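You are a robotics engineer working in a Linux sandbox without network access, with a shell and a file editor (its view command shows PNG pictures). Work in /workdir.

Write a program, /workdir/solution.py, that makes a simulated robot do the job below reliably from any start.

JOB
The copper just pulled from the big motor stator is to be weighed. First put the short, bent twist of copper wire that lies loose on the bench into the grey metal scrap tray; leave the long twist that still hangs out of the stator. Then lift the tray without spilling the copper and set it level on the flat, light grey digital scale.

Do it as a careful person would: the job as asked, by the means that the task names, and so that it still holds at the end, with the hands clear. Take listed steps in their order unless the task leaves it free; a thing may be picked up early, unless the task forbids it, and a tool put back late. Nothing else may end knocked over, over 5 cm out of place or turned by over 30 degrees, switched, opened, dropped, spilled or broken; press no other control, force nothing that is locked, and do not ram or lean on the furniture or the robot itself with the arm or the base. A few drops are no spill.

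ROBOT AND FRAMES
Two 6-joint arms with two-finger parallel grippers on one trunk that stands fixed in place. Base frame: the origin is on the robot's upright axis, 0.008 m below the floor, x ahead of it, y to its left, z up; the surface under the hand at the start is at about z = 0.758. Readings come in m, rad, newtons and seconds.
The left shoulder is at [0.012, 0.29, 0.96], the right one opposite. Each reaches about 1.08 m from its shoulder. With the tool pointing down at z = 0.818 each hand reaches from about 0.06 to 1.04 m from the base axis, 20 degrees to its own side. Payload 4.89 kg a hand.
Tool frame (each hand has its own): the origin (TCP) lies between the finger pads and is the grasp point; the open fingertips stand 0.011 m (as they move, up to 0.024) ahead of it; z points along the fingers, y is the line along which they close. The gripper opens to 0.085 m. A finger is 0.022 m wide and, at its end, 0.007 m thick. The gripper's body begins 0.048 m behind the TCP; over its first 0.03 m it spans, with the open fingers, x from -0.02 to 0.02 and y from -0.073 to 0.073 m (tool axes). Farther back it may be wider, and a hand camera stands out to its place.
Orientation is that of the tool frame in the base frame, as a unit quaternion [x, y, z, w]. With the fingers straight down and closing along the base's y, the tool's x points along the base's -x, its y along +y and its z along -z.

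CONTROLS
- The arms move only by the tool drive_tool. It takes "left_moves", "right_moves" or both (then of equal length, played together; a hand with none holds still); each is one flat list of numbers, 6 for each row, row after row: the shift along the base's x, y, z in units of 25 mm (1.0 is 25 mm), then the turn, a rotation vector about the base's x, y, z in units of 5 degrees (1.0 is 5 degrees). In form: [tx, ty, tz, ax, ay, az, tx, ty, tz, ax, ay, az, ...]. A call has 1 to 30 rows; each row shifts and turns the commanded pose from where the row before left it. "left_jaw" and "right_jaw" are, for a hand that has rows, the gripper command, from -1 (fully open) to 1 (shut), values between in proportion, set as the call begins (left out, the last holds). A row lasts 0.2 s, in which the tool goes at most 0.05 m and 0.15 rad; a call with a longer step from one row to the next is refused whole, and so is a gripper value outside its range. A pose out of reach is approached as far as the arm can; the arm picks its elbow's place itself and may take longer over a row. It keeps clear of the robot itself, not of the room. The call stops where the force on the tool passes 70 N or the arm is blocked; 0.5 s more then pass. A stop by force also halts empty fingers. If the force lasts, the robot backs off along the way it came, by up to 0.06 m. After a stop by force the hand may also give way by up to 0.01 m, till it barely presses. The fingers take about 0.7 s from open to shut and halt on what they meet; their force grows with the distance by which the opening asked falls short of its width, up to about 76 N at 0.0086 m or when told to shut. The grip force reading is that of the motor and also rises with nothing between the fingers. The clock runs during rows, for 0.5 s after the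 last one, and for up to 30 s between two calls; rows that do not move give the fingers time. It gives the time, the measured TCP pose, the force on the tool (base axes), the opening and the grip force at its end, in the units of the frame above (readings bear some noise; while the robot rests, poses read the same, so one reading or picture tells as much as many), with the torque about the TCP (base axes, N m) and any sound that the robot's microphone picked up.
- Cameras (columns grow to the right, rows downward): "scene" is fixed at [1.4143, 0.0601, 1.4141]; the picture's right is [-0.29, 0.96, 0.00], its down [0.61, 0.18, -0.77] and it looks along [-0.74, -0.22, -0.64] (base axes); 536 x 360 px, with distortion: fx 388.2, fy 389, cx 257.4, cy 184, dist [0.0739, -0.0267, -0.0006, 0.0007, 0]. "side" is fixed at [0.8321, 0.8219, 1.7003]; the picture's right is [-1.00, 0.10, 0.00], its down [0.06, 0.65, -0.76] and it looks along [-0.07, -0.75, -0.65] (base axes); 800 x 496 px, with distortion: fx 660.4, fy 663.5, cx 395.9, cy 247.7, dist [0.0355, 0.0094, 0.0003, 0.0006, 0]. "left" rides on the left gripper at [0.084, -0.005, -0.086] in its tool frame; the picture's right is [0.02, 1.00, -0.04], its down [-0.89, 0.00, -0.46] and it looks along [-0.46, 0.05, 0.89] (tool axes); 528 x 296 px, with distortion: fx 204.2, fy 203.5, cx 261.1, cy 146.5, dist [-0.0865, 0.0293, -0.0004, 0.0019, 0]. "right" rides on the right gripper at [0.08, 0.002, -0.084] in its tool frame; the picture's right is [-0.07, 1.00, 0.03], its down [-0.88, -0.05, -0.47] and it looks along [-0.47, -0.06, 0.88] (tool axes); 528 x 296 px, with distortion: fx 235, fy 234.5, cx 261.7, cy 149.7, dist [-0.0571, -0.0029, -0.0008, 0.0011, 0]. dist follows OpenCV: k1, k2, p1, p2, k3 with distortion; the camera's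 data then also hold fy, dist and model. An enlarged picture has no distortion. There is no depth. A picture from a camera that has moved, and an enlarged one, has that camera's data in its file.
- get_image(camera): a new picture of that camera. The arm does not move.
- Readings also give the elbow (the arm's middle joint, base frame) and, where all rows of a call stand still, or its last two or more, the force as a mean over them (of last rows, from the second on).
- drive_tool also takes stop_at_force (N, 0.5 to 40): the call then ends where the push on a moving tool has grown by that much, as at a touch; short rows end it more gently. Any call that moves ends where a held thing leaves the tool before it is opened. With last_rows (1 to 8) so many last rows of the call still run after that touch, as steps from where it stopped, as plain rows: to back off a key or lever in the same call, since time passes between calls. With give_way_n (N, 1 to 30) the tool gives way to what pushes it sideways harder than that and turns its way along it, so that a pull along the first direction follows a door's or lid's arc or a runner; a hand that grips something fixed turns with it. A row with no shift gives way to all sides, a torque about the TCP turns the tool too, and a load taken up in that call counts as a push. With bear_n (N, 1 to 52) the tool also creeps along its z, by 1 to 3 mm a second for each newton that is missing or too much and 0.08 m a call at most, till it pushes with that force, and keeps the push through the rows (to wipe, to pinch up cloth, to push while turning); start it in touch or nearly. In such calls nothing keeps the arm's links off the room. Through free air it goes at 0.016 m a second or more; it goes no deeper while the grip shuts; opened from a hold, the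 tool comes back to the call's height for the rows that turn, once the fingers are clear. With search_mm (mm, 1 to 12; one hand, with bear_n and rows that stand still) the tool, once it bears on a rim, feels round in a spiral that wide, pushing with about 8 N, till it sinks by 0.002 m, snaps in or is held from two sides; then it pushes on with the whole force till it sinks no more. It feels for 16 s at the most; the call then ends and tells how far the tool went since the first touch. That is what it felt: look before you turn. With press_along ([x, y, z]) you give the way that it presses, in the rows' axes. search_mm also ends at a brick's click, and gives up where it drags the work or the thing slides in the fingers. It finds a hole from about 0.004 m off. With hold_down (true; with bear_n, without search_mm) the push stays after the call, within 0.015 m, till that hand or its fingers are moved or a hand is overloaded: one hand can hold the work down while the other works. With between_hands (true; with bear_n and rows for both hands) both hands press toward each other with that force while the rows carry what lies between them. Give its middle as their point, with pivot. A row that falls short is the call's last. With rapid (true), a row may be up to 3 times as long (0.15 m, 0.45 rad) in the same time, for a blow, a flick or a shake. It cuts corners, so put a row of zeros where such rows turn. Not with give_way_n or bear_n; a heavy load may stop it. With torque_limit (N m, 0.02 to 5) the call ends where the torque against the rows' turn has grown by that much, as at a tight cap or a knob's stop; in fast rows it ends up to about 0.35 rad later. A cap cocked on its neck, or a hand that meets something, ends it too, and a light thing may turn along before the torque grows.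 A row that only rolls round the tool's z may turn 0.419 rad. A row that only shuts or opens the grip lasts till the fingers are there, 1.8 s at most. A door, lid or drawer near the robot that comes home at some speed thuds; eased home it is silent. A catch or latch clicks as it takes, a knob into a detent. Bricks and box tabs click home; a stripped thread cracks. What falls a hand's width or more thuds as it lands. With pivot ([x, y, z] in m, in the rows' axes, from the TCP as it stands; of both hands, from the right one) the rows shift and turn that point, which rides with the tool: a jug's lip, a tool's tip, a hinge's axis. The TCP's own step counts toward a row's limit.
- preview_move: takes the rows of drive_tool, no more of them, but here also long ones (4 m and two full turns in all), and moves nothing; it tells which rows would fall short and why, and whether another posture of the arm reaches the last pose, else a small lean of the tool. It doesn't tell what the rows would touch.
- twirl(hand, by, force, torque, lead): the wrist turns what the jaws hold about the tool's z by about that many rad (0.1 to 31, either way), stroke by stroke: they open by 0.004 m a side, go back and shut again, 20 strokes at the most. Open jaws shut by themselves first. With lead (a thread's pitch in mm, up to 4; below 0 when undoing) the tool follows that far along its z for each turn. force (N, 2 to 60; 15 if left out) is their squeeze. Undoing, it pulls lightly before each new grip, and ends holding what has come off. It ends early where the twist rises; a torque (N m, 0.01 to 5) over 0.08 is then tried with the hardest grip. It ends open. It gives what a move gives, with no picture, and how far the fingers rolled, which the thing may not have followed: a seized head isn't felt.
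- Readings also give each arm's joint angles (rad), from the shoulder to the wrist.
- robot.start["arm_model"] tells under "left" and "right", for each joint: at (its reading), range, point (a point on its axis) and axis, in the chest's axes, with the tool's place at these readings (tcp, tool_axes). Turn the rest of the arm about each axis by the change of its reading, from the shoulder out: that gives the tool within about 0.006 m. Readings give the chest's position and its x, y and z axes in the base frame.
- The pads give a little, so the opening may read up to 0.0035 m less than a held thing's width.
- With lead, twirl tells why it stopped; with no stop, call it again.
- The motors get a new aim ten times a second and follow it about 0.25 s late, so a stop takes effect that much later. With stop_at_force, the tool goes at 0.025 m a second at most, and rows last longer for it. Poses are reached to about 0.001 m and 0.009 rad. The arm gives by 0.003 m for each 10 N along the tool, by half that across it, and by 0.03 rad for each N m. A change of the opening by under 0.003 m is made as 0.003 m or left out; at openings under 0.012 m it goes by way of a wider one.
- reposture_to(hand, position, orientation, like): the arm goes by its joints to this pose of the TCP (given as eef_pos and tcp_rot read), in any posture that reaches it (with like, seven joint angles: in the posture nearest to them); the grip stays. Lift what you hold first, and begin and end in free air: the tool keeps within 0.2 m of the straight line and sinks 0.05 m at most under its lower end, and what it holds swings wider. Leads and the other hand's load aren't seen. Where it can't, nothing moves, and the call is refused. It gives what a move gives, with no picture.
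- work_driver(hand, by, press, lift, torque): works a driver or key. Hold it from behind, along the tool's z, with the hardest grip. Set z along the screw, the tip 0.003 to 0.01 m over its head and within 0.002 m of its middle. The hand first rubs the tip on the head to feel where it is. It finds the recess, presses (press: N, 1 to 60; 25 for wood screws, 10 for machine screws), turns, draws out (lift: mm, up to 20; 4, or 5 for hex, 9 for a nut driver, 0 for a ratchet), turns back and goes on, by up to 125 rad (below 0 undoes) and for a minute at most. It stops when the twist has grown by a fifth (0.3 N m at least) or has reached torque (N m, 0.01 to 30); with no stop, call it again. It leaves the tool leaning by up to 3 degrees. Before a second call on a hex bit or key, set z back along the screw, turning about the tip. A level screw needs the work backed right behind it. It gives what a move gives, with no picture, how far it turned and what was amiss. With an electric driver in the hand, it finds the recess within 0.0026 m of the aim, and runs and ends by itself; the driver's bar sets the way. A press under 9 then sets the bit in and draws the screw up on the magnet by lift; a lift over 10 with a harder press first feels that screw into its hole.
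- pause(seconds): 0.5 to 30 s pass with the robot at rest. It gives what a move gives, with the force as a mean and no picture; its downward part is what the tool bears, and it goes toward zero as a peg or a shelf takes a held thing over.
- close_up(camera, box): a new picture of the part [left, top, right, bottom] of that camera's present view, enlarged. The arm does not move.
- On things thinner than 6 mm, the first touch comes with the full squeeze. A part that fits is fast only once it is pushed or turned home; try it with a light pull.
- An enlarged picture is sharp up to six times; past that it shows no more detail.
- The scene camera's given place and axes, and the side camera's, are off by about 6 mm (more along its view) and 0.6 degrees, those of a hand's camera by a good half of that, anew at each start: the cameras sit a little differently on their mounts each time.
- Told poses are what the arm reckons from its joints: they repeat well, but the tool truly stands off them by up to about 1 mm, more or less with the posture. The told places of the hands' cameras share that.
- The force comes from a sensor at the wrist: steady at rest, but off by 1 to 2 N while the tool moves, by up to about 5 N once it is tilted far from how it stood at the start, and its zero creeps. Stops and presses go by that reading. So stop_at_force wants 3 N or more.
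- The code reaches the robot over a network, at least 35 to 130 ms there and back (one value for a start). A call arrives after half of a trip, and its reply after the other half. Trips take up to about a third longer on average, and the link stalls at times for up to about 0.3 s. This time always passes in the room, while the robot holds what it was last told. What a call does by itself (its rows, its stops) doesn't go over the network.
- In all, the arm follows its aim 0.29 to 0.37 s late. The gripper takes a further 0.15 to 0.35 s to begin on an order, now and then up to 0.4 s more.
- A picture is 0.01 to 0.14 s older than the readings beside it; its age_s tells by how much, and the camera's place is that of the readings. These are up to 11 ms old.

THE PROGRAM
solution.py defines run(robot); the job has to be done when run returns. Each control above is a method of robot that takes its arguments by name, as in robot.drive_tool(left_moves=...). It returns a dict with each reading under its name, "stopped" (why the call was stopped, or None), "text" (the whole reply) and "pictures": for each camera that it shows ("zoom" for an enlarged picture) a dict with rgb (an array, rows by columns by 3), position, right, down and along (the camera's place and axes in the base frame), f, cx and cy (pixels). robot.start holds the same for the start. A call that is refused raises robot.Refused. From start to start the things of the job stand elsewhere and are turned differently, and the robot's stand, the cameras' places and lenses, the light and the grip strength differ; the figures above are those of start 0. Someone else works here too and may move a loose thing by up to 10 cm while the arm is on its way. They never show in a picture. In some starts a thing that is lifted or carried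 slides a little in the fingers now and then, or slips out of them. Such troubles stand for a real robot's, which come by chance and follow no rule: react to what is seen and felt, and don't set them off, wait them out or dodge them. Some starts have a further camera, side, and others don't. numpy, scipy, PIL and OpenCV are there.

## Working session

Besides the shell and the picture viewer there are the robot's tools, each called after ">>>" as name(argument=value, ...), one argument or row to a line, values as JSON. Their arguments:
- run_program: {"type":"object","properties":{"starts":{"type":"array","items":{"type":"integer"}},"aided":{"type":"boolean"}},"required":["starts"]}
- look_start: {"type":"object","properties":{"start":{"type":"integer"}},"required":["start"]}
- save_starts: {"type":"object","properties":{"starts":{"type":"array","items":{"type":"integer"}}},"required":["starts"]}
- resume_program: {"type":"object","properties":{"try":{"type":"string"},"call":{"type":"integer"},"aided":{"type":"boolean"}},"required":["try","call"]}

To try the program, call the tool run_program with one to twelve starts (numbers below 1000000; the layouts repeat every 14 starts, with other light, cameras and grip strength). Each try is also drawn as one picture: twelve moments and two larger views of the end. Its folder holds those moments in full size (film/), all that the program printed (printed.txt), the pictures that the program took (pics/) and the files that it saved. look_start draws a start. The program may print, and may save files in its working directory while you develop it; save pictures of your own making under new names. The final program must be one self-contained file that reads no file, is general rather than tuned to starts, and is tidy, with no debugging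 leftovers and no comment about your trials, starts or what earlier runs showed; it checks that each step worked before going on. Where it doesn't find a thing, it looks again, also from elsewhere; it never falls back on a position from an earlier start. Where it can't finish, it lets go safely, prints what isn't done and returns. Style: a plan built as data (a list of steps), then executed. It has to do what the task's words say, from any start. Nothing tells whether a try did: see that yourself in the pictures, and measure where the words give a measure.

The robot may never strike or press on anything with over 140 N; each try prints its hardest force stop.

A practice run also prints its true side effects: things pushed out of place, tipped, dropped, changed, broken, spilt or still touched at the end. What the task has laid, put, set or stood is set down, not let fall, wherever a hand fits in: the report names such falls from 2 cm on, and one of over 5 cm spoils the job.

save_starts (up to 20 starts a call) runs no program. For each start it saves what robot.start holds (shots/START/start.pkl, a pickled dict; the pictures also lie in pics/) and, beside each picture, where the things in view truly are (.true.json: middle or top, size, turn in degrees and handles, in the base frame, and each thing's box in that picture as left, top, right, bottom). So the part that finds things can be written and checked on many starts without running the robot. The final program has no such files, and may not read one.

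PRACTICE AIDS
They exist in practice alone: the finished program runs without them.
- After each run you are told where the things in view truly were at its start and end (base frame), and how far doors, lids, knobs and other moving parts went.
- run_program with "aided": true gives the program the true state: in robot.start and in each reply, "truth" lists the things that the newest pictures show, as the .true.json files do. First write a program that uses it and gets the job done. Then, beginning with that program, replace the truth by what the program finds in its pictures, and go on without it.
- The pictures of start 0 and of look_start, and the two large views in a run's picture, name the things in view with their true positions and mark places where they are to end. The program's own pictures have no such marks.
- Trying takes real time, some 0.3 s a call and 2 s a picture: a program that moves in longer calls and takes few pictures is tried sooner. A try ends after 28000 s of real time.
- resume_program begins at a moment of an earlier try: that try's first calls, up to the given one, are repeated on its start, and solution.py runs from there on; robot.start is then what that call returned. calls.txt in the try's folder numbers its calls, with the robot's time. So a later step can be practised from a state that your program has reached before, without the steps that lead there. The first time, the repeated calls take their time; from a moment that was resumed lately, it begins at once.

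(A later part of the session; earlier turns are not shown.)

```bash
cd /workdir; wc -l dev/*.py; cat dev/p0_head.py dev/p1_vision.py
```

```text
    32 dev/common.py
    24 dev/e1.py
     7 dev/exp_base.py
    19 dev/fake.py
  1398 dev/final.py
    44 dev/lib0.py
    20 dev/m1.py
    10 dev/moved.py
   198 dev/p0_head.py
   306 dev/p1_vision.py
   161 dev/p2_arm.py
   271 dev/p3_plan.py
   111 dev/p4_aided.py
   462 dev/p4_job.py
    64 dev/p5_dev.py
    30 dev/p6_fault.py
    33 dev/plancheck.py
   936 dev/sol_plan.py
    27 dev/stats.py
     6 dev/sub.py
     9 dev/t.py
    11 dev/v1.py
    13 dev/v10.py
     8 dev/v11.py
    11 dev/v12.py
    12 dev/v2.py
    23 dev/v3.py
    13 dev/v4.py
    28 dev/v5.py
     9 dev/v6.py
    15 dev/v7.py
    31 dev/v8.py
    26 dev/v9.py
    19 dev/vcommon.py
  4387 total
"""Put the loose copper twist into the scrap tray, then set the tray level on the scale.

The job is the list PLAN at the end of this file. Things are found by fitting their shapes to
camera pictures, and heights are confirmed by touch. Lengths are in m, angles in rad.
"""
import collections
import contextlib
import copy
import itertools
from dataclasses import dataclass
from typing import Callable

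import cv2
import numpy as np
from scipy import ndimage
from scipy.optimize import least_squares
from scipy.spatial.transform import Rotation

UP = np.array([0.0, 0.0, 1.0])

# The things, each in its own frame.
TRAY_SIZE = (0.340, 0.250, 0.055)       # between the middles of its walls, and its height
TRAY_FLOOR = 0.003
SCALE_SIZE = (0.220, 0.170, 0.018)      # its x points from the pan towards the display
PAN_MIDDLE = np.array([-0.018, 0.0, 0.018])
PAN_REACH = 0.070                       # from the pan's middle to its border
BUTTON_MIDDLE = np.array([0.086, 0.055, 0.019])
BUTTON_RADIUS = 0.009
MOUTH_RADIUS = 0.146                    # the stator's open end
STATOR_RADIUS = 0.172                   # over its fins
STATOR_LENGTH = 0.36
TWIST_RADIUS = 0.009
TWIST_CURVE = 0.001 * np.array([        # its middle line, about its centre of mass
    (-47, -50), (-58, -30), (-61, -10), (-54, 9), (-41, 20), (-24, 24), (-6, 18),
    (11, 7), (29, -3), (48, -7), (65, -3), (77, 8), (79, 21)])
TWIST_SHARE = 0.16                      # its part of the loaded tray's weight

# The robot and its workplace.
BENCH_GUESS = 0.75                      # only where the search for the bench's height begins
HIGH = 1.23                             # a hand this high is above everything on the bench
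PLATE_HALF = (0.150, 0.555)             # the robot's shoulder plate, which is at the tray's height
JAW_OPEN = 0.085
ROW_SHIFT, ROW_TURN, MAX_ROWS = 0.025, np.radians(5), 30


class Setback(Exception):
    """A step did not go as planned; it may be tried again."""


# ---------------------------------------------------------------- geometry

def norm(v):
    return np.linalg.norm(v, axis=-1)


def unit(v):
    return v / np.maximum(norm(v), 1e-9)[..., None]


def dot(a, b):
    return np.sum(a * b, axis=-1)


def heading(angle):
    """The level unit vector at this angle from the base's x."""
    return np.stack([np.cos(angle), np.sin(angle), np.zeros_like(angle, float)], -1)


def wrap(angle, period=2 * np.pi):
    return (angle + period / 2) % period - period / 2


def turn(rotvec):
    return Rotation.from_rotvec(rotvec).as_matrix()


def frame(z, x):
    """Axes with this z and with their x as near to the given one as it can be."""
    z = unit(z)
    y = unit(np.cross(z, x))
    return np.stack([np.cross(y, z), y, np.broadcast_to(z, y.shape)], -1)


def box_distance(points, half):
    """Signed distance from a box about the origin, negative inside."""
    over = np.abs(points) - half
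    return norm(np.maximum(over, 0)) + np.minimum(over.max(-1), 0)


def resample(line, count):
    """Evenly spaced points along a polyline."""
    arc = np.r_[0, np.cumsum(norm(np.diff(line, axis=0)))]
    at = np.linspace(0, arc[-1], count)
    return np.stack([np.interp(at, arc, column) for column in np.transpose(line)], -1)


@dataclass
class Pose:
    """A place p and axes R (columns) in the base frame, or a stack of such poses."""
    p: np.ndarray
    R: np.ndarray

    @staticmethod
    def level(p, yaw):
        return Pose(np.asarray(p, float), frame(UP, heading(yaw)))

    @staticmethod
    def stack(poses):
        return Pose(np.concatenate([pose.p.reshape(-1, 3) for pose in poses]),
                    np.concatenate([pose.R.reshape(-1, 3, 3) for pose in poses]))

    @property
    def yaw(self):
        return np.arctan2(self.R[..., 1, 0], self.R[..., 0, 0])

    @property
    def tilt(self):
        return np.arccos(np.clip(self.R[..., 2, 2], -1, 1))

    def __getitem__(self, index):
        return Pose(self.p[index], self.R[index])

    def __matmul__(self, other):
        return Pose(self.p + (self.R @ other.p[..., None])[..., 0], self.R @ other.R)

    def inverse(self):
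        back = np.swapaxes(self.R, -1, -2)
        return Pose(-(back @ self.p[..., None])[..., 0], back)

    def shifted(self, by):
        return Pose(self.p + by, self.R)

    def backed(self, by):
        """This tool pose, drawn back along the fingers."""
        return self.shifted(-by * self.R[..., 2])

    def to_base(self, points):
        return np.atleast_2d(points) @ np.swapaxes(self.R, -1, -2) + self.p[..., None, :]

    def to_local(self, points):
        return (np.atleast_2d(points) - self.p[..., None, :]) @ self.R


def straight(poses, step=0.03, angle=0.1):
    """The poses after the first on straight ways through the given ones, at most a step apart."""
    parts = []
    for a, b in zip(poses, poses[1:]):
        swing = Rotation.from_matrix(b.R @ a.R.T).as_rotvec()
        count = int(np.ceil(max(norm(b.p - a.p) / step, norm(swing) / angle, 1)))
        share = np.arange(1, count + 1)[:, None] / count
        parts.append(Pose(a.p + share * (b.p - a.p), turn(share * swing) @ a.R))
    return Pose.stack(parts)


@dataclass
class Thing:
    """A thing as it was seen: the pose of its foot, its size over the usual one, and the fit."""
    pose: Pose
    growth: np.ndarray
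    score: float

    def at(self, points):
        return self.pose.to_base(points * self.growth)


def stator_distance(stator, points):
    """Distance from the stator, whose frame lies under its mouth with x pointing out of it."""
    local = stator.pose.to_local(points)
    radial = np.hypot(local[..., 1], local[..., 2] - STATOR_RADIUS)
    axial = local[..., 0] + STATOR_LENGTH / 2
    body = box_distance(np.stack([axial, radial], -1), (STATOR_LENGTH / 2, STATOR_RADIUS))
    fittings = box_distance(np.stack([axial, local[..., 1], local[..., 2] - 0.29], -1),
                            (STATOR_LENGTH / 2 - 0.03, 0.23, 0.13))
    return np.minimum(body, fittings)


def footprint_distance(thing, size, points):
    """Distance, seen from above, from a box of this size; negative inside it."""
    return box_distance(thing.pose.to_local(points)[..., :2], (size * thing.growth)[:2] / 2)


def wall_distance(tray, points):
    """Distance from the tray's walls."""
    above = np.maximum(tray.pose.to_local(points)[..., 2] - TRAY_SIZE[2], 0)
    return np.hypot(footprint_distance(tray, TRAY_SIZE, points), above)


def rim_of(size, count=60):
    """Points round the top of a box that stands on the origin."""
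    corners = np.array([(1, 1, 2), (-1, 1, 2), (-1, -1, 2), (1, -1, 2), (1, 1, 2)]) / 2 * size
    return np.concatenate([np.linspace(a, b, count // 4, endpoint=False)
                           for a, b in zip(corners, corners[1:])])


TWIST_LINE = np.c_[resample(TWIST_CURVE, 45), np.full(45, TWIST_RADIUS)]
TWIST_WAIST = 20                        # pinched at this point of that line, it does not roll


# ---------------------------------------------------------------- seeing

LIGHT, WARMTH, REDNESS = range(3)       # a picture's tones: log brightness, red/blue and red/green


def blur(image, sigma):
    return cv2.GaussianBlur(np.float32(image), (0, 0), sigma)


def known_mean(values, axis):
    """The mean of those values that are not NaN, or zero where there is none."""
    return np.nansum(values, axis) / np.maximum(np.isfinite(values).sum(axis), 1)


def known_blur(image, sigma):
    return blur(np.nan_to_num(image), sigma) / (blur(np.isfinite(image), sigma) + 1e-6)


def camera_of(picture):
    return Pose(np.array(picture["position"], float),
                np.transpose([picture[axis] for axis in ("right", "down", "along")]))


class View:
    """A picture and its camera. What the robot, given as balls, hides in it is NaN."""

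    def __init__(self, picture, centres, radii):
        self.camera = camera_of(picture)
        self.f, self.middle = picture["f"], np.array([picture["cx"], picture["cy"]])
        red, green, blue = np.moveaxis(np.log(blur(picture["rgb"], 0.7) + 12), -1, 0)
        self.tones = np.dstack([(red + green + blue) / 3, red - blue, red - green])
        rows, columns = np.mgrid[2:red.shape[0] + 2:4, 2:red.shape[1] + 2:4]
        rays = unit(np.dstack([columns, rows, np.full(rows.shape, self.f)]) - (*self.middle, 0))
        centres = self.camera.to_local(centres)
        apart = norm(centres) > radii + 0.01
        centres, radii = centres[apart], radii[apart]
        hidden = (rays @ centres.T > np.sqrt(dot(centres, centres) - radii ** 2)).any(-1)
        self.tones[hidden.repeat(4, 0).repeat(4, 1)[:red.shape[0], :red.shape[1]]] = np.nan

    def pixels(self, points):
        local = (points - self.camera.p) @ self.camera.R
        return self.middle + self.f * local[..., :2] / np.maximum(local[..., 2:], 1e-3)

    def read(self, pixels):
        return cv2.remap(self.tones, np.float32(np.clip(pixels, -9, 9999)), None, cv2.INTER_LINEAR,
                         borderValue=(np.nan,) * 3)

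    def at(self, points):
        """The tones at a table of points."""
        return self.read(self.pixels(points))

    def behind(self, points):
        """This view without what a thing with these corners hides."""
        hull = cv2.convexHull(np.int32(np.clip(self.pixels(points), -9999, 9999).reshape(-1, 2)))
        hidden = cv2.fillConvexPoly(np.zeros(self.tones.shape[:2], np.uint8), hull, 1)
        view = copy.deepcopy(self)
        view.tones[ndimage.binary_dilation(hidden, iterations=2)] = np.nan
        return view


class Plane:
    """A level square of cells, on which pictures are laid out and shapes are searched for."""

    def __init__(self, middle, reach, cell):
        steps = np.arange(-reach, reach, cell)
        self.cell = cell
        self.points = middle + np.dstack([*np.meshgrid(steps, steps), np.zeros(2 * steps.shape)])

    def mean_over(self, image, shape):
        """For each cell, the image's mean over these points put there."""
        cells = np.round(shape[:, :2] / self.cell).astype(int)
        half = np.abs(cells).max()
        kernel = np.zeros((2 * half + 1, 2 * half + 1), np.float32)
        np.add.at(kernel, (cells[:, 1] + half, cells[:, 0] + half), 1 / len(cells))
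        return cv2.filter2D(np.float32(image), -1, kernel, borderType=cv2.BORDER_CONSTANT)

    def edges(self, tones):
        """Edge strength up to 1, as the cosine and sine of twice the edge's direction."""
        down, across = np.gradient(tones[..., :2] * (1, 1.5), axis=(0, 1))
        field = np.dstack([(down ** 2 - across ** 2).sum(-1), (-2 * down * across).sum(-1)])
        return field / (norm(field)[..., None] + 0.05 ** 2)

    def peaks(self, scores, count):
        """(layer, place, score) of the best cells in a stack of scores, some way apart."""
        best = np.max(scores, 0)
        rows, columns = np.nonzero(best == ndimage.maximum_filter(best, int(0.05 / self.cell)))
        order = np.argsort(-best[rows, columns])[:count]
        return [(np.argmax(scores[:, row, column]), self.points[row, column], best[row, column])
                for row, column in zip(rows[order], columns[order])]


def find_box(views, size, near, reach):
    """Level poses, the likeliest first, of a grey box of this size that stands near a point."""
    plane = Plane(near + size[2] * UP, reach + size[0] * 0.7, 0.004)
    tones = np.array([view.at(plane.points) for view in views])
    edges = blur(known_mean([plane.edges(layer) for layer in tones], 0), 0.8)
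    warmth = known_mean([layer - known_blur(layer, 40) for layer in tones[..., WARMTH]], 0)
    greyness, roughness = np.tanh(-warmth / 0.08), norm(edges)
    rim = rim_of(size, 240)
    face = np.concatenate([rim * share for share in np.arange(0.3, 0.9, 0.05)])
    yaws, scores = np.radians(np.arange(0, 180, 4)), []
    for yaw in yaws:
        turned = Pose.level((0, 0, 0), yaw)
        along = edges @ heading(2 * yaw)[:2]
        sides = [plane.mean_over(sign * along, side)
                 for sign, side in zip((1, -1, 1, -1), np.split(turned.to_base(rim), 4))]
        scores.append(np.mean(np.sort(sides, 0)[:3], 0)
                      + plane.mean_over(0.3 * greyness - 0.5 * roughness, turned.to_base(face)))
    return [Thing(Pose.level(place - size[2] * UP, yaws[layer]), np.ones(3), score)
            for layer, place, score in plane.peaks(np.array(scores), 3)]


def edge_marks(view, pieces, reach):
    """For short straight pieces (pairs of points): where the picture shows an edge beside each
    within this reach, the direction across it, pixels to the metre, and the edge's clearness."""
    ends = view.pixels(pieces)
    along = ends[:, 1] - ends[:, 0]
    across = unit(along[:, ::-1] * (1, -1))
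    zoom = view.f / norm(pieces[:, 0] - view.camera.p)
    pitch = np.maximum(0.0006 * zoom, 0.4)[:, None]
    offsets = np.arange(-50, 51) * pitch
    profile = np.mean([view.read((ends[:, 0] + share * along)[:, None]
                                 + offsets[..., None] * across[:, None])
                       for share in np.linspace(0, 1, 9)], 0)[..., :2] * (1, 1.5)
    profile -= known_mean(profile, 1)[:, None]
    step, ridge = (ndimage.gaussian_filter1d(profile, 2.2, 1, order) * 2.2 ** order
                   for order in (1, 2))
    energy = np.sqrt(dot(step, step) + 3 * np.minimum(ridge[..., LIGHT], 0) ** 2)
    seen = np.isfinite(energy[:, 50])
    energy = np.nan_to_num(energy)
    crests = energy ** 2 / (energy ** 2 + 0.03 ** 2)
    crests *= energy == ndimage.maximum_filter1d(energy, 5, 1)
    crests *= np.exp(-0.5 * (offsets / np.maximum(reach * zoom, 1.2)[:, None]) ** 2)
    shift = np.take_along_axis(offsets, crests.argmax(1)[:, None], 1)
    return (ends.mean(1) + shift * across, across, zoom, np.where(seen, crests.max(1), np.nan))


def fit_outline(views, outline, spread):
    """The parameters, of about this spread, that lay outline(parameters) on the views' edges,
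    and for each view and piece how clear the edge there is (NaN where it is hidden)."""
    def marks_at(x, reach):
        pieces = outline(x * spread)
        return [edge_marks(view, pieces, reach) for view in views]

    def promise(x, reach):
        return sum(np.nansum(marks[3]) for marks in marks_at(x, reach)) - 0.3 * x @ x

    def misses(x, marks, reach):
        pieces = outline(x * spread)
        parts = [x]
        for view, (found, across, zoom, clearness) in zip(views, marks):
            miss = dot(view.pixels(pieces).mean(1) - found, across) / (zoom * reach + 1)
            parts.append(2 * np.nan_to_num(clearness) * np.arctan(2 * miss))
        return np.concatenate(parts)

    def refined(x):
        for reach in (0.008, 0.005, 0.003, 0.002):
            x = least_squares(misses, x, args=(marks_at(x, reach), reach), max_nfev=8).x
        return x

    spread = np.array(spread)
    guesses = np.random.default_rng(0).normal(size=(60, len(spread))) * (spread > 0)
    guesses = [np.zeros(len(spread))] + sorted(guesses, key=lambda x: -promise(x, 0.005))[:3]
    best = max(map(refined, guesses), key=lambda x: promise(x, 0.002))
    return best * spread, np.array([marks[3] for marks in marks_at(best, 0.003)])


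def pieces_of(*loops):
    return np.concatenate([np.stack([loop, np.roll(loop, -1, 0)], 1) for loop in loops])


def mouth_ring(radius, count=36):
    """Points round the stator's axis, in the plane of its mouth."""
    angles = np.linspace(0, 2 * np.pi, count, endpoint=False)
    return np.roll(radius * heading(angles), 1, 1) + STATOR_RADIUS * UP


TRAY_RIM = pieces_of(rim_of(TRAY_SIZE, 28))
TRAY_EDGES = np.concatenate([TRAY_RIM, TRAY_RIM * (1, 1, 0.02)])
SCALE_EDGES = pieces_of(rim_of(SCALE_SIZE, 32)).reshape(4, 8, 2, 3)[:, 1:-1].reshape(-1, 2, 3)


def nudged(pose, about, change):
    """The pose shifted by change[:3] and turned by change[3:6] about a point."""
    return Pose(about + change[:3], turn(change[3:6])) @ pose.shifted(-about)


def fit_score(clearness):
    """From 0 to 1, how clear the edges are that should show; lower where few of them do."""
    return known_mean(clearness, 0).sum() / (np.isfinite(clearness).any(0).sum() + 2)


def edge_score(views, pieces):
    return fit_score(np.array([edge_marks(view, pieces, 0.005)[3] for view in views]))


def fit_thing(views, thing, edges, rise, tilt=0.0, shift=0.01, growth=0.0, about=None):
    """The thing, changed by about these amounts so that its edges lie on those in the views."""
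    def changed(change, score=0.0):
        pose = nudged(thing.pose, thing.pose.p if about is None else about, change)
        return Thing(pose, thing.growth * (1 + change[6]), score)

    spread = (shift, shift, rise, tilt, tilt, 4 * shift, growth)
    change, clearness = fit_outline(views, lambda change: changed(change).at(edges), spread)
    return changed(change, fit_score(clearness))


def fit_on_bench(view, thing, edges):
    """The thing, level and at its present height, as one view shows it. A camera's place is least
    sure along its view, so the fit is left free that way and then slid back."""
    fit = fit_thing([view], thing, edges, rise=0.008, growth=0.005)
    along = view.camera.R[:, 2]
    fit.pose = fit.pose.shifted(along * (thing.pose.p[2] - fit.pose.p[2]) / along[2])
    return fit


def true_camera(view, pieces):
    """Where the camera of this view truly is, by edges whose places are known; or None."""
    def camera(change):
        return nudged(view.camera, view.camera.p, change)

    change, clearness = fit_outline(
        [view], lambda change: (view.camera @ camera(change).inverse()).to_base(pieces),
        (0.006,) * 3 + (0.009,) * 3)
    return camera(change) if fit_score(clearness) > 0.5 and np.nansum(clearness) > 15 else None


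def button_darkness(view, scale):
    """How much darker than its surroundings the place of the scale's tare button looks."""
    rings = heading(np.linspace(0, 2 * np.pi, 24)) * np.array([[[0.005]], [[0.016]]])
    button, around = view.at(scale.at(BUTTON_MIDDLE + rings))[..., LIGHT]
    return np.median(np.nan_to_num(around - button))


def facing_right(view, scale):
    """The scale, turned round if the view shows its tare button at the other end."""
    turned = Thing(scale.pose @ Pose.level((0, 0, 0), np.pi), scale.growth, scale.score)
    return max(scale, turned, key=lambda option: button_darkness(view, option))


def copper_on(plane, view):
    """From 0 to 1, how much redder than what lies round it each cell is."""
    redness = view.at(plane.points)[..., REDNESS]
    filled = np.where(np.isfinite(redness), redness, known_blur(redness, 0.02 / plane.cell))
    ground = ndimage.grey_opening(blur(filled, 0.002 / plane.cell), int(0.05 / plane.cell))
    return np.nan_to_num(np.clip((redness - ground - 0.06) / 0.2, 0, 1))


def find_twist(view, near, reach):
    """The place near a point where the copper best matches the short twist, either side up."""
    along = unit(np.gradient(TWIST_LINE, axis=0))
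    aside = 0.019 * np.cross(UP, along)
    beyond = np.linspace(0.015, 0.04, 12)[:, None]
    border = np.concatenate([TWIST_LINE + aside, TWIST_LINE[0] - beyond * along[0],
                             TWIST_LINE - aside, TWIST_LINE[-1] + beyond * along[-1]])
    options = list(itertools.product(np.radians(np.arange(0, 360, 8)), (1, -1)))
    for cell in (0.003, 0.001):
        plane = Plane(near + TWIST_RADIUS * UP, reach + 0.12, cell)
        copper = copper_on(plane, view)
        shapes = [Thing(Pose.level((0, 0, 0), yaw), np.array([1, side, 1]), 0.0)
                  for yaw, side in options]
        scores = [plane.mean_over(blur(copper, 0.004 / cell), shape.at(TWIST_LINE))
                  - plane.mean_over(copper, shape.at(border)) for shape in shapes]
        layer, place, score = plane.peaks(np.array(scores), 1)[0]
        (yaw, side), near, reach = options[layer], place - TWIST_RADIUS * UP, 0.01
        options = [(yaw + change, side) for change in np.radians(np.arange(-6, 6.1, 1.5))]
    return Thing(Pose.level(near, yaw), np.array([1, side, 1]), score)


def rim_crossing(view, tray):
    """The point of the tray's rim that copper lies across, or None."""
    plane = Plane(tray.pose.p + TRAY_SIZE[2] * UP, 0.25, 0.002)
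    on_rim = np.abs(footprint_distance(tray, TRAY_SIZE, plane.points)) < plane.cell / 2
    _, place, score = plane.peaks((on_rim * blur(copper_on(plane, view), 2))[None], 1)[0]
    return place if score > 0.72 else None


def find_stator(views, near, reach, yaws):
    """The stator, by the dark ring of its open end. The smaller the reach, the finer the search."""
    plane = Plane(near, reach, reach / 24)
    places, band = plane.points.reshape(-1, 1, 3), 0.003 + plane.cell / 2
    rings = np.concatenate([mouth_ring(MOUTH_RADIUS + out, 24) for out in (-band, band)])
    scores = np.zeros((len(yaws), len(places)))
    for view in views:
        dark = np.nanmedian(view.tones[..., LIGHT]) - 0.5
        towards = unit(view.camera.p - places[:, 0] - STATOR_RADIUS * UP)
        for score, yaw in zip(scores, yaws):
            light = view.at(places + Pose.level((0, 0, 0), yaw).to_base(rings))[..., LIGHT]
            inside, outside = np.split(light, 2, 1)
            match = np.tanh(0.7 * (outside - inside)) - 0.4 * np.maximum(inside - dark, 0)
            score += (towards @ heading(yaw) > 0.1) * np.nan_to_num(match).mean(1)
    layer, place, score = plane.peaks(scores.reshape(-1, *plane.points.shape[:2]), 1)[0]
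    return Thing(Pose.level(place, yaws[layer]), np.ones(3), score / len(views))


def find_clutter(view, scale):
    """Points of what lies round the scale and is much redder or greener than the bench."""
    plane = Plane(scale.at(PAN_MIDDLE)[0], 0.3, 0.003)
    beside = footprint_distance(scale, SCALE_SIZE, plane.points)
    redness = view.at(plane.points)[..., REDNESS]
    grey, wood = np.nanpercentile(redness[beside < 0.08], (15, 80))
    coloured = (redness < grey - 0.4) | (redness > wood + 0.25)
    solid = ndimage.binary_opening(coloured & (beside > 0), np.ones((3, 3)))
    return plane.points[solid & ~ndimage.binary_erosion(solid)]
```

```bash
cd /workdir; cat dev/p2_arm.py dev/p3_plan.py
```

```text
# ---------------------------------------------------------------- the arms

def fingertip(opening):
    """How far the fingertips stand ahead of the TCP at this opening."""
    return 0.024 - 0.013 * (opening / JAW_OPEN) ** 2.6


def hand_balls(opening):
    """The hand as balls (x, y, z, radius) in the tool frame."""
    tip, side = fingertip(opening), opening / 2
    balls = [(0, 0, -0.075, 0.03), (0.085, 0, -0.1, 0.024)]
    balls += [(0, 0, -back, 0.043) for back in (0.125, 0.16, 0.2)]
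    for sign in (-1, 1):
        balls += [(x, sign * (side + 0.004), tip - back, 0.007)
                  for x in (-0.006, 0.006) for back in (0.005, 0.014, 0.023, 0.032)]
        balls += [(0, sign * (side + 0.016), tip - 0.05, 0.021),
                  (0, sign * (side / 2 + 0.035), tip - 0.07, 0.025),
                  (0, sign * 0.05, -0.075, 0.024)]
        balls += [(-0.04, sign * 0.012, -back, 0.016) for back in (0.096, 0.114)]
    return np.array(balls)


class Arm:
    """One arm: its readings, its geometry and its moves."""

    def __init__(self, robot, side):
        self.robot, self.side, self.reply = robot, side, robot.start
        model = robot.start["arm_model"][side]
        joints, across = np.array(model["point"]), np.array(model["axis"][1])
        self.base = joints[0] + robot.start["chest position"]
        self.offset = (joints[5] - joints[0]) @ across
        self.upper, self.fore = norm(joints[3] - joints[0]), norm(joints[4] - joints[3])
        self.wrist, self.hand = np.abs(np.dot(model["axis"][5:], model["tcp"] - joints[5]))
        self.roll_limit = model["range"][6][1] - 0.12
        self.camera = self.pose.inverse() @ camera_of(robot.start["pictures"][side])
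        self.aim = self.pose                # the commanded pose, from which the next rows count

    def read(self, name):
        return np.array(self.reply[f"{self.side}_{name}"], float)

    @property
    def pose(self):
        return Pose(self.read("eef_pos"), Rotation.from_quat(self.read("tcp_rot")).as_matrix())

    @property
    def opening(self):
        return float(self.read("gripper_width"))

    @property
    def holding(self):
        return self.opening > 0.0015 and self.read("grasp_force") > 4

    def posture(self, p, z):
        """For the tool at p pointing along z: the joint centres, the wrist's axis, spare reach."""
        wrist = p - self.hand * z
        away = wrist - self.base
        flat = np.maximum(norm(away[..., :2]), abs(self.offset))
        out = heading(np.arctan2(away[..., 1], away[..., 0]) - np.arcsin(self.offset / flat))
        across = np.cross(UP, out)
        axis = unit(np.cross(z, across))
        knuckle = wrist - self.wrist * axis
        span = knuckle - self.offset * across - self.base
        length = norm(span)[..., None]
        along = (length ** 2 + self.upper ** 2 - self.fore ** 2) / (2 * length)
        rise = np.sqrt(np.maximum(self.upper ** 2 - along ** 2, 0))
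        elbow = self.base + along * unit(span) + rise * np.cross(unit(span), across)
        chain = [self.base + self.offset * across, elbow + self.offset * across, elbow,
                 self.base + span, knuckle, wrist]
        spare = np.minimum(self.upper + self.fore - 0.012 - length[..., 0], dot(span, out) - 0.12)
        return chain, axis, np.minimum(spare, 0.8 - np.abs(dot(z, across)))

    def roll(self, pose):
        """The last joint's angle at this pose."""
        back, z = -pose.R[..., 0], pose.R[..., 2]
        axis = self.posture(pose.p, z)[1]
        return np.arctan2(dot(back, np.cross(z, axis)), dot(back, axis))

    def reaches(self, pose, margin=0.0):
        spare = self.posture(pose.p, pose.R[..., 2])[2]
        return (spare > margin) & (np.abs(self.roll(pose)) < self.roll_limit)

    def balls(self, pose, opening):
        """Centres and radii of balls that cover the hand and the arm at this pose."""
        hand = hand_balls(opening)
        chain = self.posture(pose.p, pose.R[..., 2])[0]
        links = [a + share * (b - a) for a, b, count in zip(chain, chain[1:], (8, 3, 8, 3, 3))
                 for share in np.linspace(0, 1, count)]
        centres = np.concatenate([pose.to_base(hand[:, :3]), np.stack(links, -2)], -2)
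        return centres, np.r_[hand[:, 3], np.full(len(links), 0.065)]

    def swing(self, goal, inward=0.0, upward=0.0):
        """A way to the goal round the shoulder, bowed in and up, that keeps the roll in range."""
        ends = []
        for pose in (self.aim, goal):
            x, y, _ = pose.p - self.base
            ends.append(np.r_[np.arctan2(y, x), np.hypot(x, y), pose.p[2], self.roll(pose),
                              pose.R[:, 2]])
        change = np.abs(ends[1] - ends[0])
        length = change[0] * max(ends[0][1], ends[1][1]) + norm(change[1:3]) + 2 * (inward + upward)
        count = int(max(length / 0.035, (change[0] + change[3] + norm(change[4:])) / 0.12)) + 2
        way = np.linspace(*ends, count)
        bow = np.sqrt(np.abs(np.sin(np.linspace(0, np.pi, count))))[:, None]
        p = (self.base * (1, 1, 0) + heading(way[:, 0]) * (way[:, 1:2] - inward * bow)
             + UP * (way[:, 2:3] + upward * bow))
        z, roll = unit(way[:, 4:]), way[:, 3:4]
        axis = self.posture(p, z)[1]
        poses = Pose(p, frame(z, -axis * np.cos(roll) - np.cross(z, axis) * np.sin(roll)))
        return straight([poses[i] for i in range(count)], 0.045, 0.14)

    def rows(self, way):
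        poses = Pose.stack([self.aim, way])
        swings = Rotation.from_matrix(poses.R[1:] @ np.swapaxes(poses.R[:-1], 1, 2)).as_rotvec()
        rows = np.c_[np.diff(poses.p, axis=0) / ROW_SHIFT, swings / ROW_TURN]
        return {f"{self.side}_moves": rows.ravel().tolist()}

    def allows(self, way):
        """Whether the robot itself finds this way in reach and clear of its own body."""
        count = len(way.p)
        picks = np.unique(np.linspace(0, count - 1, min(count, MAX_ROWS)).round().astype(int))
        return "fall short" not in self.robot.preview_move(**self.rows(way[picks]))["text"]

    def drive(self, way, **options):
        """Go through these poses; returns why the move was stopped, or None."""
        for first in range(0, len(way.p), MAX_ROWS):
            part = way[first:first + MAX_ROWS]
            self.reply = self.robot.drive_tool(**self.rows(part), **options)
            if self.reply["stopped"]:
                self.aim = self.pose
                return self.reply["stopped"]
            self.aim = part[-1]
        return None

    def follow(self, way, **options):
        """Go through these poses, where nothing is expected in the way."""
        stopped = self.drive(way, **options)
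        if stopped or norm(self.pose.p - self.aim.p) > 0.015:
            self.aim = self.pose
            raise Setback(f"the {self.side} hand did not get there ({stopped or 'it fell short'})")

    def move(self, *poses, step=0.03, **options):
        self.follow(straight([self.aim, *poses], step), **options)

    def settle(self, goal):
        """In free air: go to the goal, counting from where the hand truly is."""
        self.aim = self.pose
        self.move(goal, step=0.02)

    def feel(self, goal, force, step=0.002):
        """Creep towards the goal; returns whether something was touched on the way."""
        return self.drive(straight([self.aim, goal], step), stop_at_force=float(force)) is not None

    def set_jaws(self, opening):
        jaw = float(np.clip(1 - 2 * opening / JAW_OPEN, -1, 1))
        self.drive(Pose.stack([self.aim] * 3), **{f"{self.side}_jaw": jaw})

    def load(self):
        """The downward force on the hand, at rest."""
        self.reply = self.robot.pause(seconds=0.5)
        return -self.read("wrist_force")[2]


# ---------------------------------------------------------------- choosing poses and ways

TWIST_OPENING, RIM_OPENING, WALL_OPENING = 0.042, 0.064, 0.036
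HOVER, WALL_HOVER = 0.07, 0.08          # the last look is taken this far back from a grip
PRY = 0.043                             # how far the tray levers the jaws open for each rad of sag
MOST_BANK = 0.75                        # how far the weakest grip has to lean to hold it level
CARRY = 0.040                           # the carried tray's underside above the bench
BUTTON_GAP = 0.012
GAZE = turn([0, np.radians(19), 0])     # turns the tool so that its camera looks past the fingers


def grid(*axes):
    """All combinations of these values, as one flat array for each axis."""
    return [values.ravel() for values in np.meshgrid(*axes)]


def leaning(along, lean, bank=0.0):
    """Tool axes with x along these level directions and the fingers down, leant that way and
    banked sideways."""
    slant = (along.T * np.tan(lean) + np.cross(UP, along).T * np.tan(bank)).T
    return frame(slant - UP, along)


def stator_gap(arm, poses, opening, stator):
    """The least room between the arm and the stator at each of these poses."""
    if stator is None:
        return np.ones(poses.p.shape[:-1])
    centres, radii = arm.balls(poses, opening)
    return (stator_distance(stator, centres) - radii).min(-1)


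def wall_gap(poses, opening, tray):
    """The least room between the hand and the tray's walls at each of these poses."""
    balls = hand_balls(opening)
    return (wall_distance(tray, poses.to_base(balls[:, :3])) - balls[:, 3]).min(-1)


def safe_swing(arm, goal, stator):
    """A way through free air to the goal, or None."""
    ends = stator_gap(arm, Pose.stack([arm.aim, goal]), arm.opening, stator).min()
    for inward, upward in ((0, 0), (0.04, 0), (0.08, 0.02), (0.15, 0.04), (0.25, 0.08),
                           (0.05, 0.15), (0.15, 0.2)):
        way = arm.swing(goal, inward, upward)
        gap = stator_gap(arm, way, arm.opening, stator).min()
        if arm.reaches(way, -0.008).all() and gap > min(0.04, ends - 0.004) and arm.allows(way):
            return way
    return None


def viewpoints(arm, target, distance, towards, lowest, stator):
    """Hand poses, best first, whose camera sees the target past the fingers from about there."""
    tilt, around, roll, far = grid(
        np.radians(np.arange(2, 63, 10)), np.radians(np.arange(0, 360, 20)),
        np.radians(np.arange(0, 360, 30)), [1, 1.2, 1.5])
    outward = heading(around) * np.sin(tilt)[:, None] + UP * np.cos(tilt)[:, None]
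    axes = frame(-outward, heading(roll)) @ GAZE
    poses = Pose(target + outward * (distance * far)[:, None] - axes @ arm.camera.p, axes)
    cost = (np.arccos(np.clip(outward @ unit(towards), -1, 1)) + 0.8 * far
            + 0.1 * np.abs(arm.roll(poses) - arm.roll(arm.aim)) + 0.1 * np.abs(arm.roll(poses)))
    usable = np.flatnonzero(arm.reaches(poses, 0.01) & (poses.p[:, 2] > lowest))
    usable = usable[stator_gap(arm, poses[usable], JAW_OPEN, stator) > 0.05]
    return [poses[i] for i in usable[np.argsort(cost[usable])[:40:4]]]


def lookouts(arm, target):
    """Poses, best first, high up on the arm's own side, from which its camera sees the target."""
    place = np.array([0.42, 0.85 * arm.base[1], HIGH])
    sight = unit(target - place - 0.08 * UP)
    share, roll = grid(np.linspace(0, 1, 6), np.radians(np.arange(0, 360, 20)))
    axes = frame(np.outer(share, sight) - np.outer(1 - share, UP), heading(roll)) @ GAZE
    poses = Pose(np.tile(place, (len(axes), 1)), axes)
    seen = sight @ (axes @ GAZE.T)
    cost = (3 * np.abs(seen[:, 0]) + seen[:, 1] ** 2
            + 0.2 * np.abs(arm.roll(poses)) - 0.5 * poses.tilt)
    usable = np.flatnonzero(arm.reaches(poses, 0.02))
    return [poses[i] for i in usable[np.argsort(cost[usable])[:20:4]]]


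def twist_grips(arm, twist, tray, stator, missed):
    """(cost, arm, point of its line, pose) of the ways to pinch the twist with the fingertips
    down on the bench. Points where it was missed before cost more."""
    line = twist.at(TWIST_LINE)
    shift, flip, lean, bank = grid(np.arange(-10, 14), [-1, 1], np.radians(np.arange(-36, 37, 4)),
                                   np.radians([-8, 0, 8]))
    index = TWIST_WAIST + shift
    along = unit((line[index + 2] - line[index - 2]) * (1, 1, 0)) * flip[:, None]
    axes = leaning(along, lean, bank)
    lowest = np.abs(axes[:, 2]) @ (0.011, TWIST_OPENING / 2 + 0.007, fingertip(TWIST_OPENING))
    poses = Pose(line[index], axes).backed(((lowest - TWIST_RADIUS) / -axes[:, 2, 2])[:, None])
    room = stator_gap(arm, poses, TWIST_OPENING, stator)
    walls = np.min([wall_gap(poses.backed(by), TWIST_OPENING, tray) for by in (0, 0.02, 0.04)], 0)
    cost = (0.4 * np.abs(shift) + 4 * lean ** 2 + 5 * np.abs(bank) + 0.1 * np.abs(arm.roll(poses))
            + 80 * np.maximum(0.024 - room, 0) + 120 * np.maximum(0.01 - walls, 0)
            + sum(np.exp(-((index - point) / 5) ** 2) * 1.5 for point in missed))
    usable = (arm.reaches(poses, 0.005) & arm.reaches(poses.backed(HOVER), 0.005)
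              & (room > 0.006) & (walls > 0.001))
    return [(cost[i], arm, index[i], poses[i]) for i in np.flatnonzero(usable)]


def rim_grips(arm, crossing, tray, stator):
    """(cost, arm, pose) of the ways to pinch what lies across this point of the tray's rim."""
    half = (TRAY_SIZE * tray.growth)[:2] / 2
    wall = np.argmax(np.abs(tray.pose.to_local(crossing)[0, :2]) - half)
    flip, lean, bank = grid([-1, 1], np.radians(np.arange(-30, 31, 6)), np.radians([-12, 0, 12]))
    axes = leaning(np.outer(flip, tray.pose.R[:, wall]), lean, bank)
    poses = Pose(crossing, axes).backed(fingertip(2 * TWIST_RADIUS))
    cost = 4 * lean ** 2 + 5 * np.abs(bank) + 0.1 * np.abs(arm.roll(poses))
    usable = (arm.reaches(poses, 0.005) & arm.reaches(poses.backed(HOVER), 0.005)
              & (stator_gap(arm, poses, RIM_OPENING, stator) > 0.015))
    return [(cost[i], arm, poses[i]) for i in np.flatnonzero(usable)]


def twist_lift(arm, held, tray, stator):
    """Poses that draw the held twist out from under the stator and raise it so high that it clears
    the tray's wall even if it hangs down."""
    start = arm.aim.shifted(0.012 * UP)
    options = []
    for angle, low, high in itertools.product(np.radians(np.arange(-90, 91, 30)),
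                                              np.arange(0, 0.11, 0.02), np.arange(0, 0.13, 0.04)):
        away = heading(stator.pose.yaw + angle)
        out = start.shifted(low * away + 0.02 * UP)
        top = out.shifted(high * away + 0.118 * UP)
        way = straight([start, out, top], 0.01)
        points = way.to_base(held)
        gaps = [stator_distance(stator, points).min(-1) - TWIST_RADIUS,
                wall_distance(tray, points).min(-1) - TWIST_RADIUS,
                stator_gap(arm, way, arm.opening, stator), wall_gap(way, arm.opening, tray)]
        squeeze = np.maximum(np.linspace(0.02, 0.04, len(way.p)) - np.array(gaps), 0) ** 2
        cost = 1000 * (squeeze.max(1) + squeeze[:, -1]).sum() + 2 * low + 0.3 * high
        options.append((cost + 10 * (not arm.reaches(way).all()), [start, out, top]))
    return min(options, key=lambda option: option[0])[1]


def twist_berth(arm, held, tray, stator):
    """The way at this height to where the held twist hangs over the middle of the tray, or None.
    The hand is tipped only where it would not reach otherwise."""
    middle = Pose.level(arm.aim.to_base(held).mean(0), 0.0)
    x, y, yaw, tip = grid(np.arange(-0.1, 0.101, 0.01), np.arange(-0.06, 0.061, 0.01),
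                          np.radians(np.arange(-90, 91, 15)), np.radians([0, 8, 16]))
    hinge = unit(np.cross(tray.pose.p - arm.base, UP))
    places = tray.pose.to_base(np.c_[x, y, 0 * x]) * (1, 1, 0) + middle.p * UP
    axes = turn(np.outer(tip, hinge)) @ turn(np.outer(yaw, UP))
    over = Pose(places, axes) @ (middle.inverse() @ arm.aim)
    down = over.shifted((tray.pose.p[2] + TWIST_RADIUS - middle.p[2]) * UP)
    inside = -footprint_distance(tray, TRAY_SIZE, over.to_base(held)).max(-1)
    usable = np.flatnonzero(arm.reaches(over, 0.005) & arm.reaches(down, 0.005) & (inside > 0.022)
                            & (wall_gap(down, TWIST_OPENING, tray) > 0.008))
    near_wall = np.sign(tray.pose.to_local(arm.base)[0, 1])
    cost = (np.hypot(x, y - 0.02 * near_wall) + 0.02 * np.abs(yaw) + tip
            + 3 * np.maximum(0.06 - inside, 0))
    for i in usable[np.argsort(cost[usable])[:60]]:
        for aside in (0, 0.04, 0.08):
            via = straight([arm.aim, over[i]], norm(over.p[i] - arm.aim.p) / 1.9 + 1e-6, np.pi)[0]
            way = straight([arm.aim, via.shifted(aside * stator.pose.R[:, 0]), over[i]], 0.025)
            if (stator_distance(stator, way.to_base(held)).min() > TWIST_RADIUS + 0.012
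                    and stator_gap(arm, way, arm.opening, stator).min() > 0.012
                    and arm.reaches(way).all()):
                return way
    return None


def tray_room(poses, tray, stator):
    """The least room between the tray at these poses and the stator or the robot's plate."""
    rim = poses.to_base(rim_of(TRAY_SIZE * tray.growth))
    return np.minimum(stator_distance(stator, rim), box_distance(rim[..., :2], PLATE_HALF)).min(-1)


def tray_berths(tray, scale, stator, clutter):
    """(cost, pose) of places on the pan where the tray keeps off the tare button and all else."""
    half = (TRAY_SIZE * tray.growth)[:2] / 2 + 0.002
    steps = np.arange(-0.054, 0.055, 0.003)
    offsets = np.array([(x, y, 0) for x in steps for y in steps[::2]])
    places = scale.at(PAN_MIDDLE + offsets)
    berths = []
    for yaw in np.radians(np.arange(0, 180, 5)):
        poses = Pose.level(places, np.full(len(places), yaw))
        gap = box_distance(poses.to_local(scale.at(BUTTON_MIDDLE))[:, 0, :2], half)
        clear = gap > BUTTON_RADIUS + BUTTON_GAP
        if not clear.any():
            continue
        poses = poses[clear]
        room = tray_room(poses.shifted(0.025 * UP), tray, stator)
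        if len(clutter):
            room = np.minimum(room, box_distance(poses.to_local(clutter)[..., :2], half).min(-1))
        cost = norm(offsets[clear]) + 1.5 * np.maximum(0.022 - room, 0)
        best = np.argmin(cost)
        if room[best] > 0.008:
            berths += [(cost[best], Pose.level(poses.p[best], yaw + flip)) for flip in (0, np.pi)]
    return berths


def tray_routes(start, end, tray, stator):
    """Ways for the tray from start to end, the roomiest first. Its middle stays near the straight
    line, and so over the bench."""
    share, knots = np.linspace(0, 1, 25), (0, 0.25, 0.67, 1)
    shapes = np.array(list(itertools.product(
        np.arange(-0.06, 0.061, 0.02), np.arange(-0.04, 0.041, 0.02),
        (0.1, 0.33, 0.6, 0.85), (0.45, 0.67, 0.85, 1.0))))
    bow = np.array([np.interp(share, knots, (0, *shape[:2], 0)) for shape in shapes])
    turned = np.array([np.interp(share, knots, (0, *shape[2:], 1)) for shape in shapes])
    aside = np.cross(UP, unit(end.p - start.p))
    routes = Pose.level(start.p + share[:, None] * (end.p - start.p) + bow[..., None] * aside,
                        start.yaw + wrap(end.yaw - start.yaw) * turned)
    room = tray_room(routes, tray, stator)
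    cost = (100 * np.sum(np.maximum(0.04 - room, 0) ** 2, 1)
            + np.abs(shapes - (0, 0, 0.3, 0.7)) @ (1, 1, 0.03, 0.03))
    usable = np.flatnonzero(room.min(1) > min(0.012, room[0, [0, -1]].min() - 0.002))
    return routes[usable[np.argsort(cost[usable])[:40]]]


def wall_grips(tray, copper):
    """Costs and poses, in the tray's frame, of grips on its long walls near the balance point,
    with the inner fingertip down on its floor, beside the copper."""
    copper = tray.pose.to_local(copper)
    wall, flip, shift, lean = grid([-1, 1], [-1, 1], np.arange(-0.04, 0.041, 0.01),
                                   np.radians(np.arange(-30, 31, 6)))
    tips = np.c_[TWIST_SHARE * copper[:, 0].mean() + shift,
                 wall * TRAY_SIZE[1] * tray.growth[1] / 2,
                 TRAY_FLOOR + 0.011 * np.abs(np.sin(lean))]
    poses = Pose(tips, leaning(np.outer(flip, (1.0, 0, 0)), lean)).backed(fingertip(0))
    room = box_distance((copper - tips[:, None])[..., :2], (0.014, 0.022)).min(1) - TWIST_RADIUS
    usable = wall_gap(tray.pose @ poses, WALL_OPENING, tray) > 0.007
    return (0.8 * np.abs(shift) + 0.1 * lean ** 2 + 0.03 * (room < 0))[usable], poses[usable]


def banked(grip, bank):
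    """A wall grip, in the tray's frame, once the tray's weight has levered the jaws apart so that
    the hand leans outward by this angle. The outer fingertip stays at the wall's foot."""
    wall = np.sign(grip.p[..., 1:2])
    tip = grip.backed(-fingertip(0)).p
    lean = turn(-wall * bank * np.array([1.0, 0, 0]))
    return Pose(tip, lean) @ grip.shifted(-tip - wall * np.array([0, PRY * bank / 2, 0]))


def tray_carries(arms, tray, copper, berths, height, stator, bank):
    """Yields (arm, grip in the tray's frame, route of the tray), the best first. The hand is free
    to lean by this bank on the way."""
    costs, grips = wall_grips(tray, copper)
    start = Pose.level(np.r_[tray.pose.p[:2], height], tray.pose.yaw)

    def holds(grip):
        return [banked(grip, share * bank) for share in (0, 0.5, 1)]

    def clear(arm, poses):
        return stator_gap(arm, poses, WALL_OPENING, stator) > 0.02

    options = []
    for arm in arms:
        taken = tray.pose @ grips
        usable = np.flatnonzero(arm.reaches(taken, 0.003) & clear(arm, taken)
                                & arm.reaches(taken.backed(WALL_HOVER), 0.003))
        for number, (cost, berth) in enumerate(berths if len(usable) else []):
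            cost += 0.015 * abs(wrap(berth.yaw - start.yaw))
            fits = np.all([arm.reaches(berth @ hold) for hold in holds(grips[usable])], 0)
            options += [(cost + costs[i] + 0.03 * norm(taken.p[i] - arm.base), arm, i, number)
                        for i in usable[fits]]
    routes = {}
    for _, arm, i, number in sorted(options, key=lambda option: option[0])[:1500]:
        if number not in routes:
            berth = berths[number][1]
            end = berth.shifted((height - berth.p[2]) * UP)
            routes[number] = tray_routes(start, end, tray, stator)
        ways = [routes[number] @ hold for hold in holds(grips[i])]
        fits = np.all([arm.reaches(way).all(1) & (np.abs(np.diff(arm.roll(way))) < 1).all(1)
                       for way in ways], 0)
        for k in np.flatnonzero(fits)[:5]:
            if all(clear(arm, way[k]).all() for way in ways):
                yield arm, grips[i], routes[number][k]
                break
```

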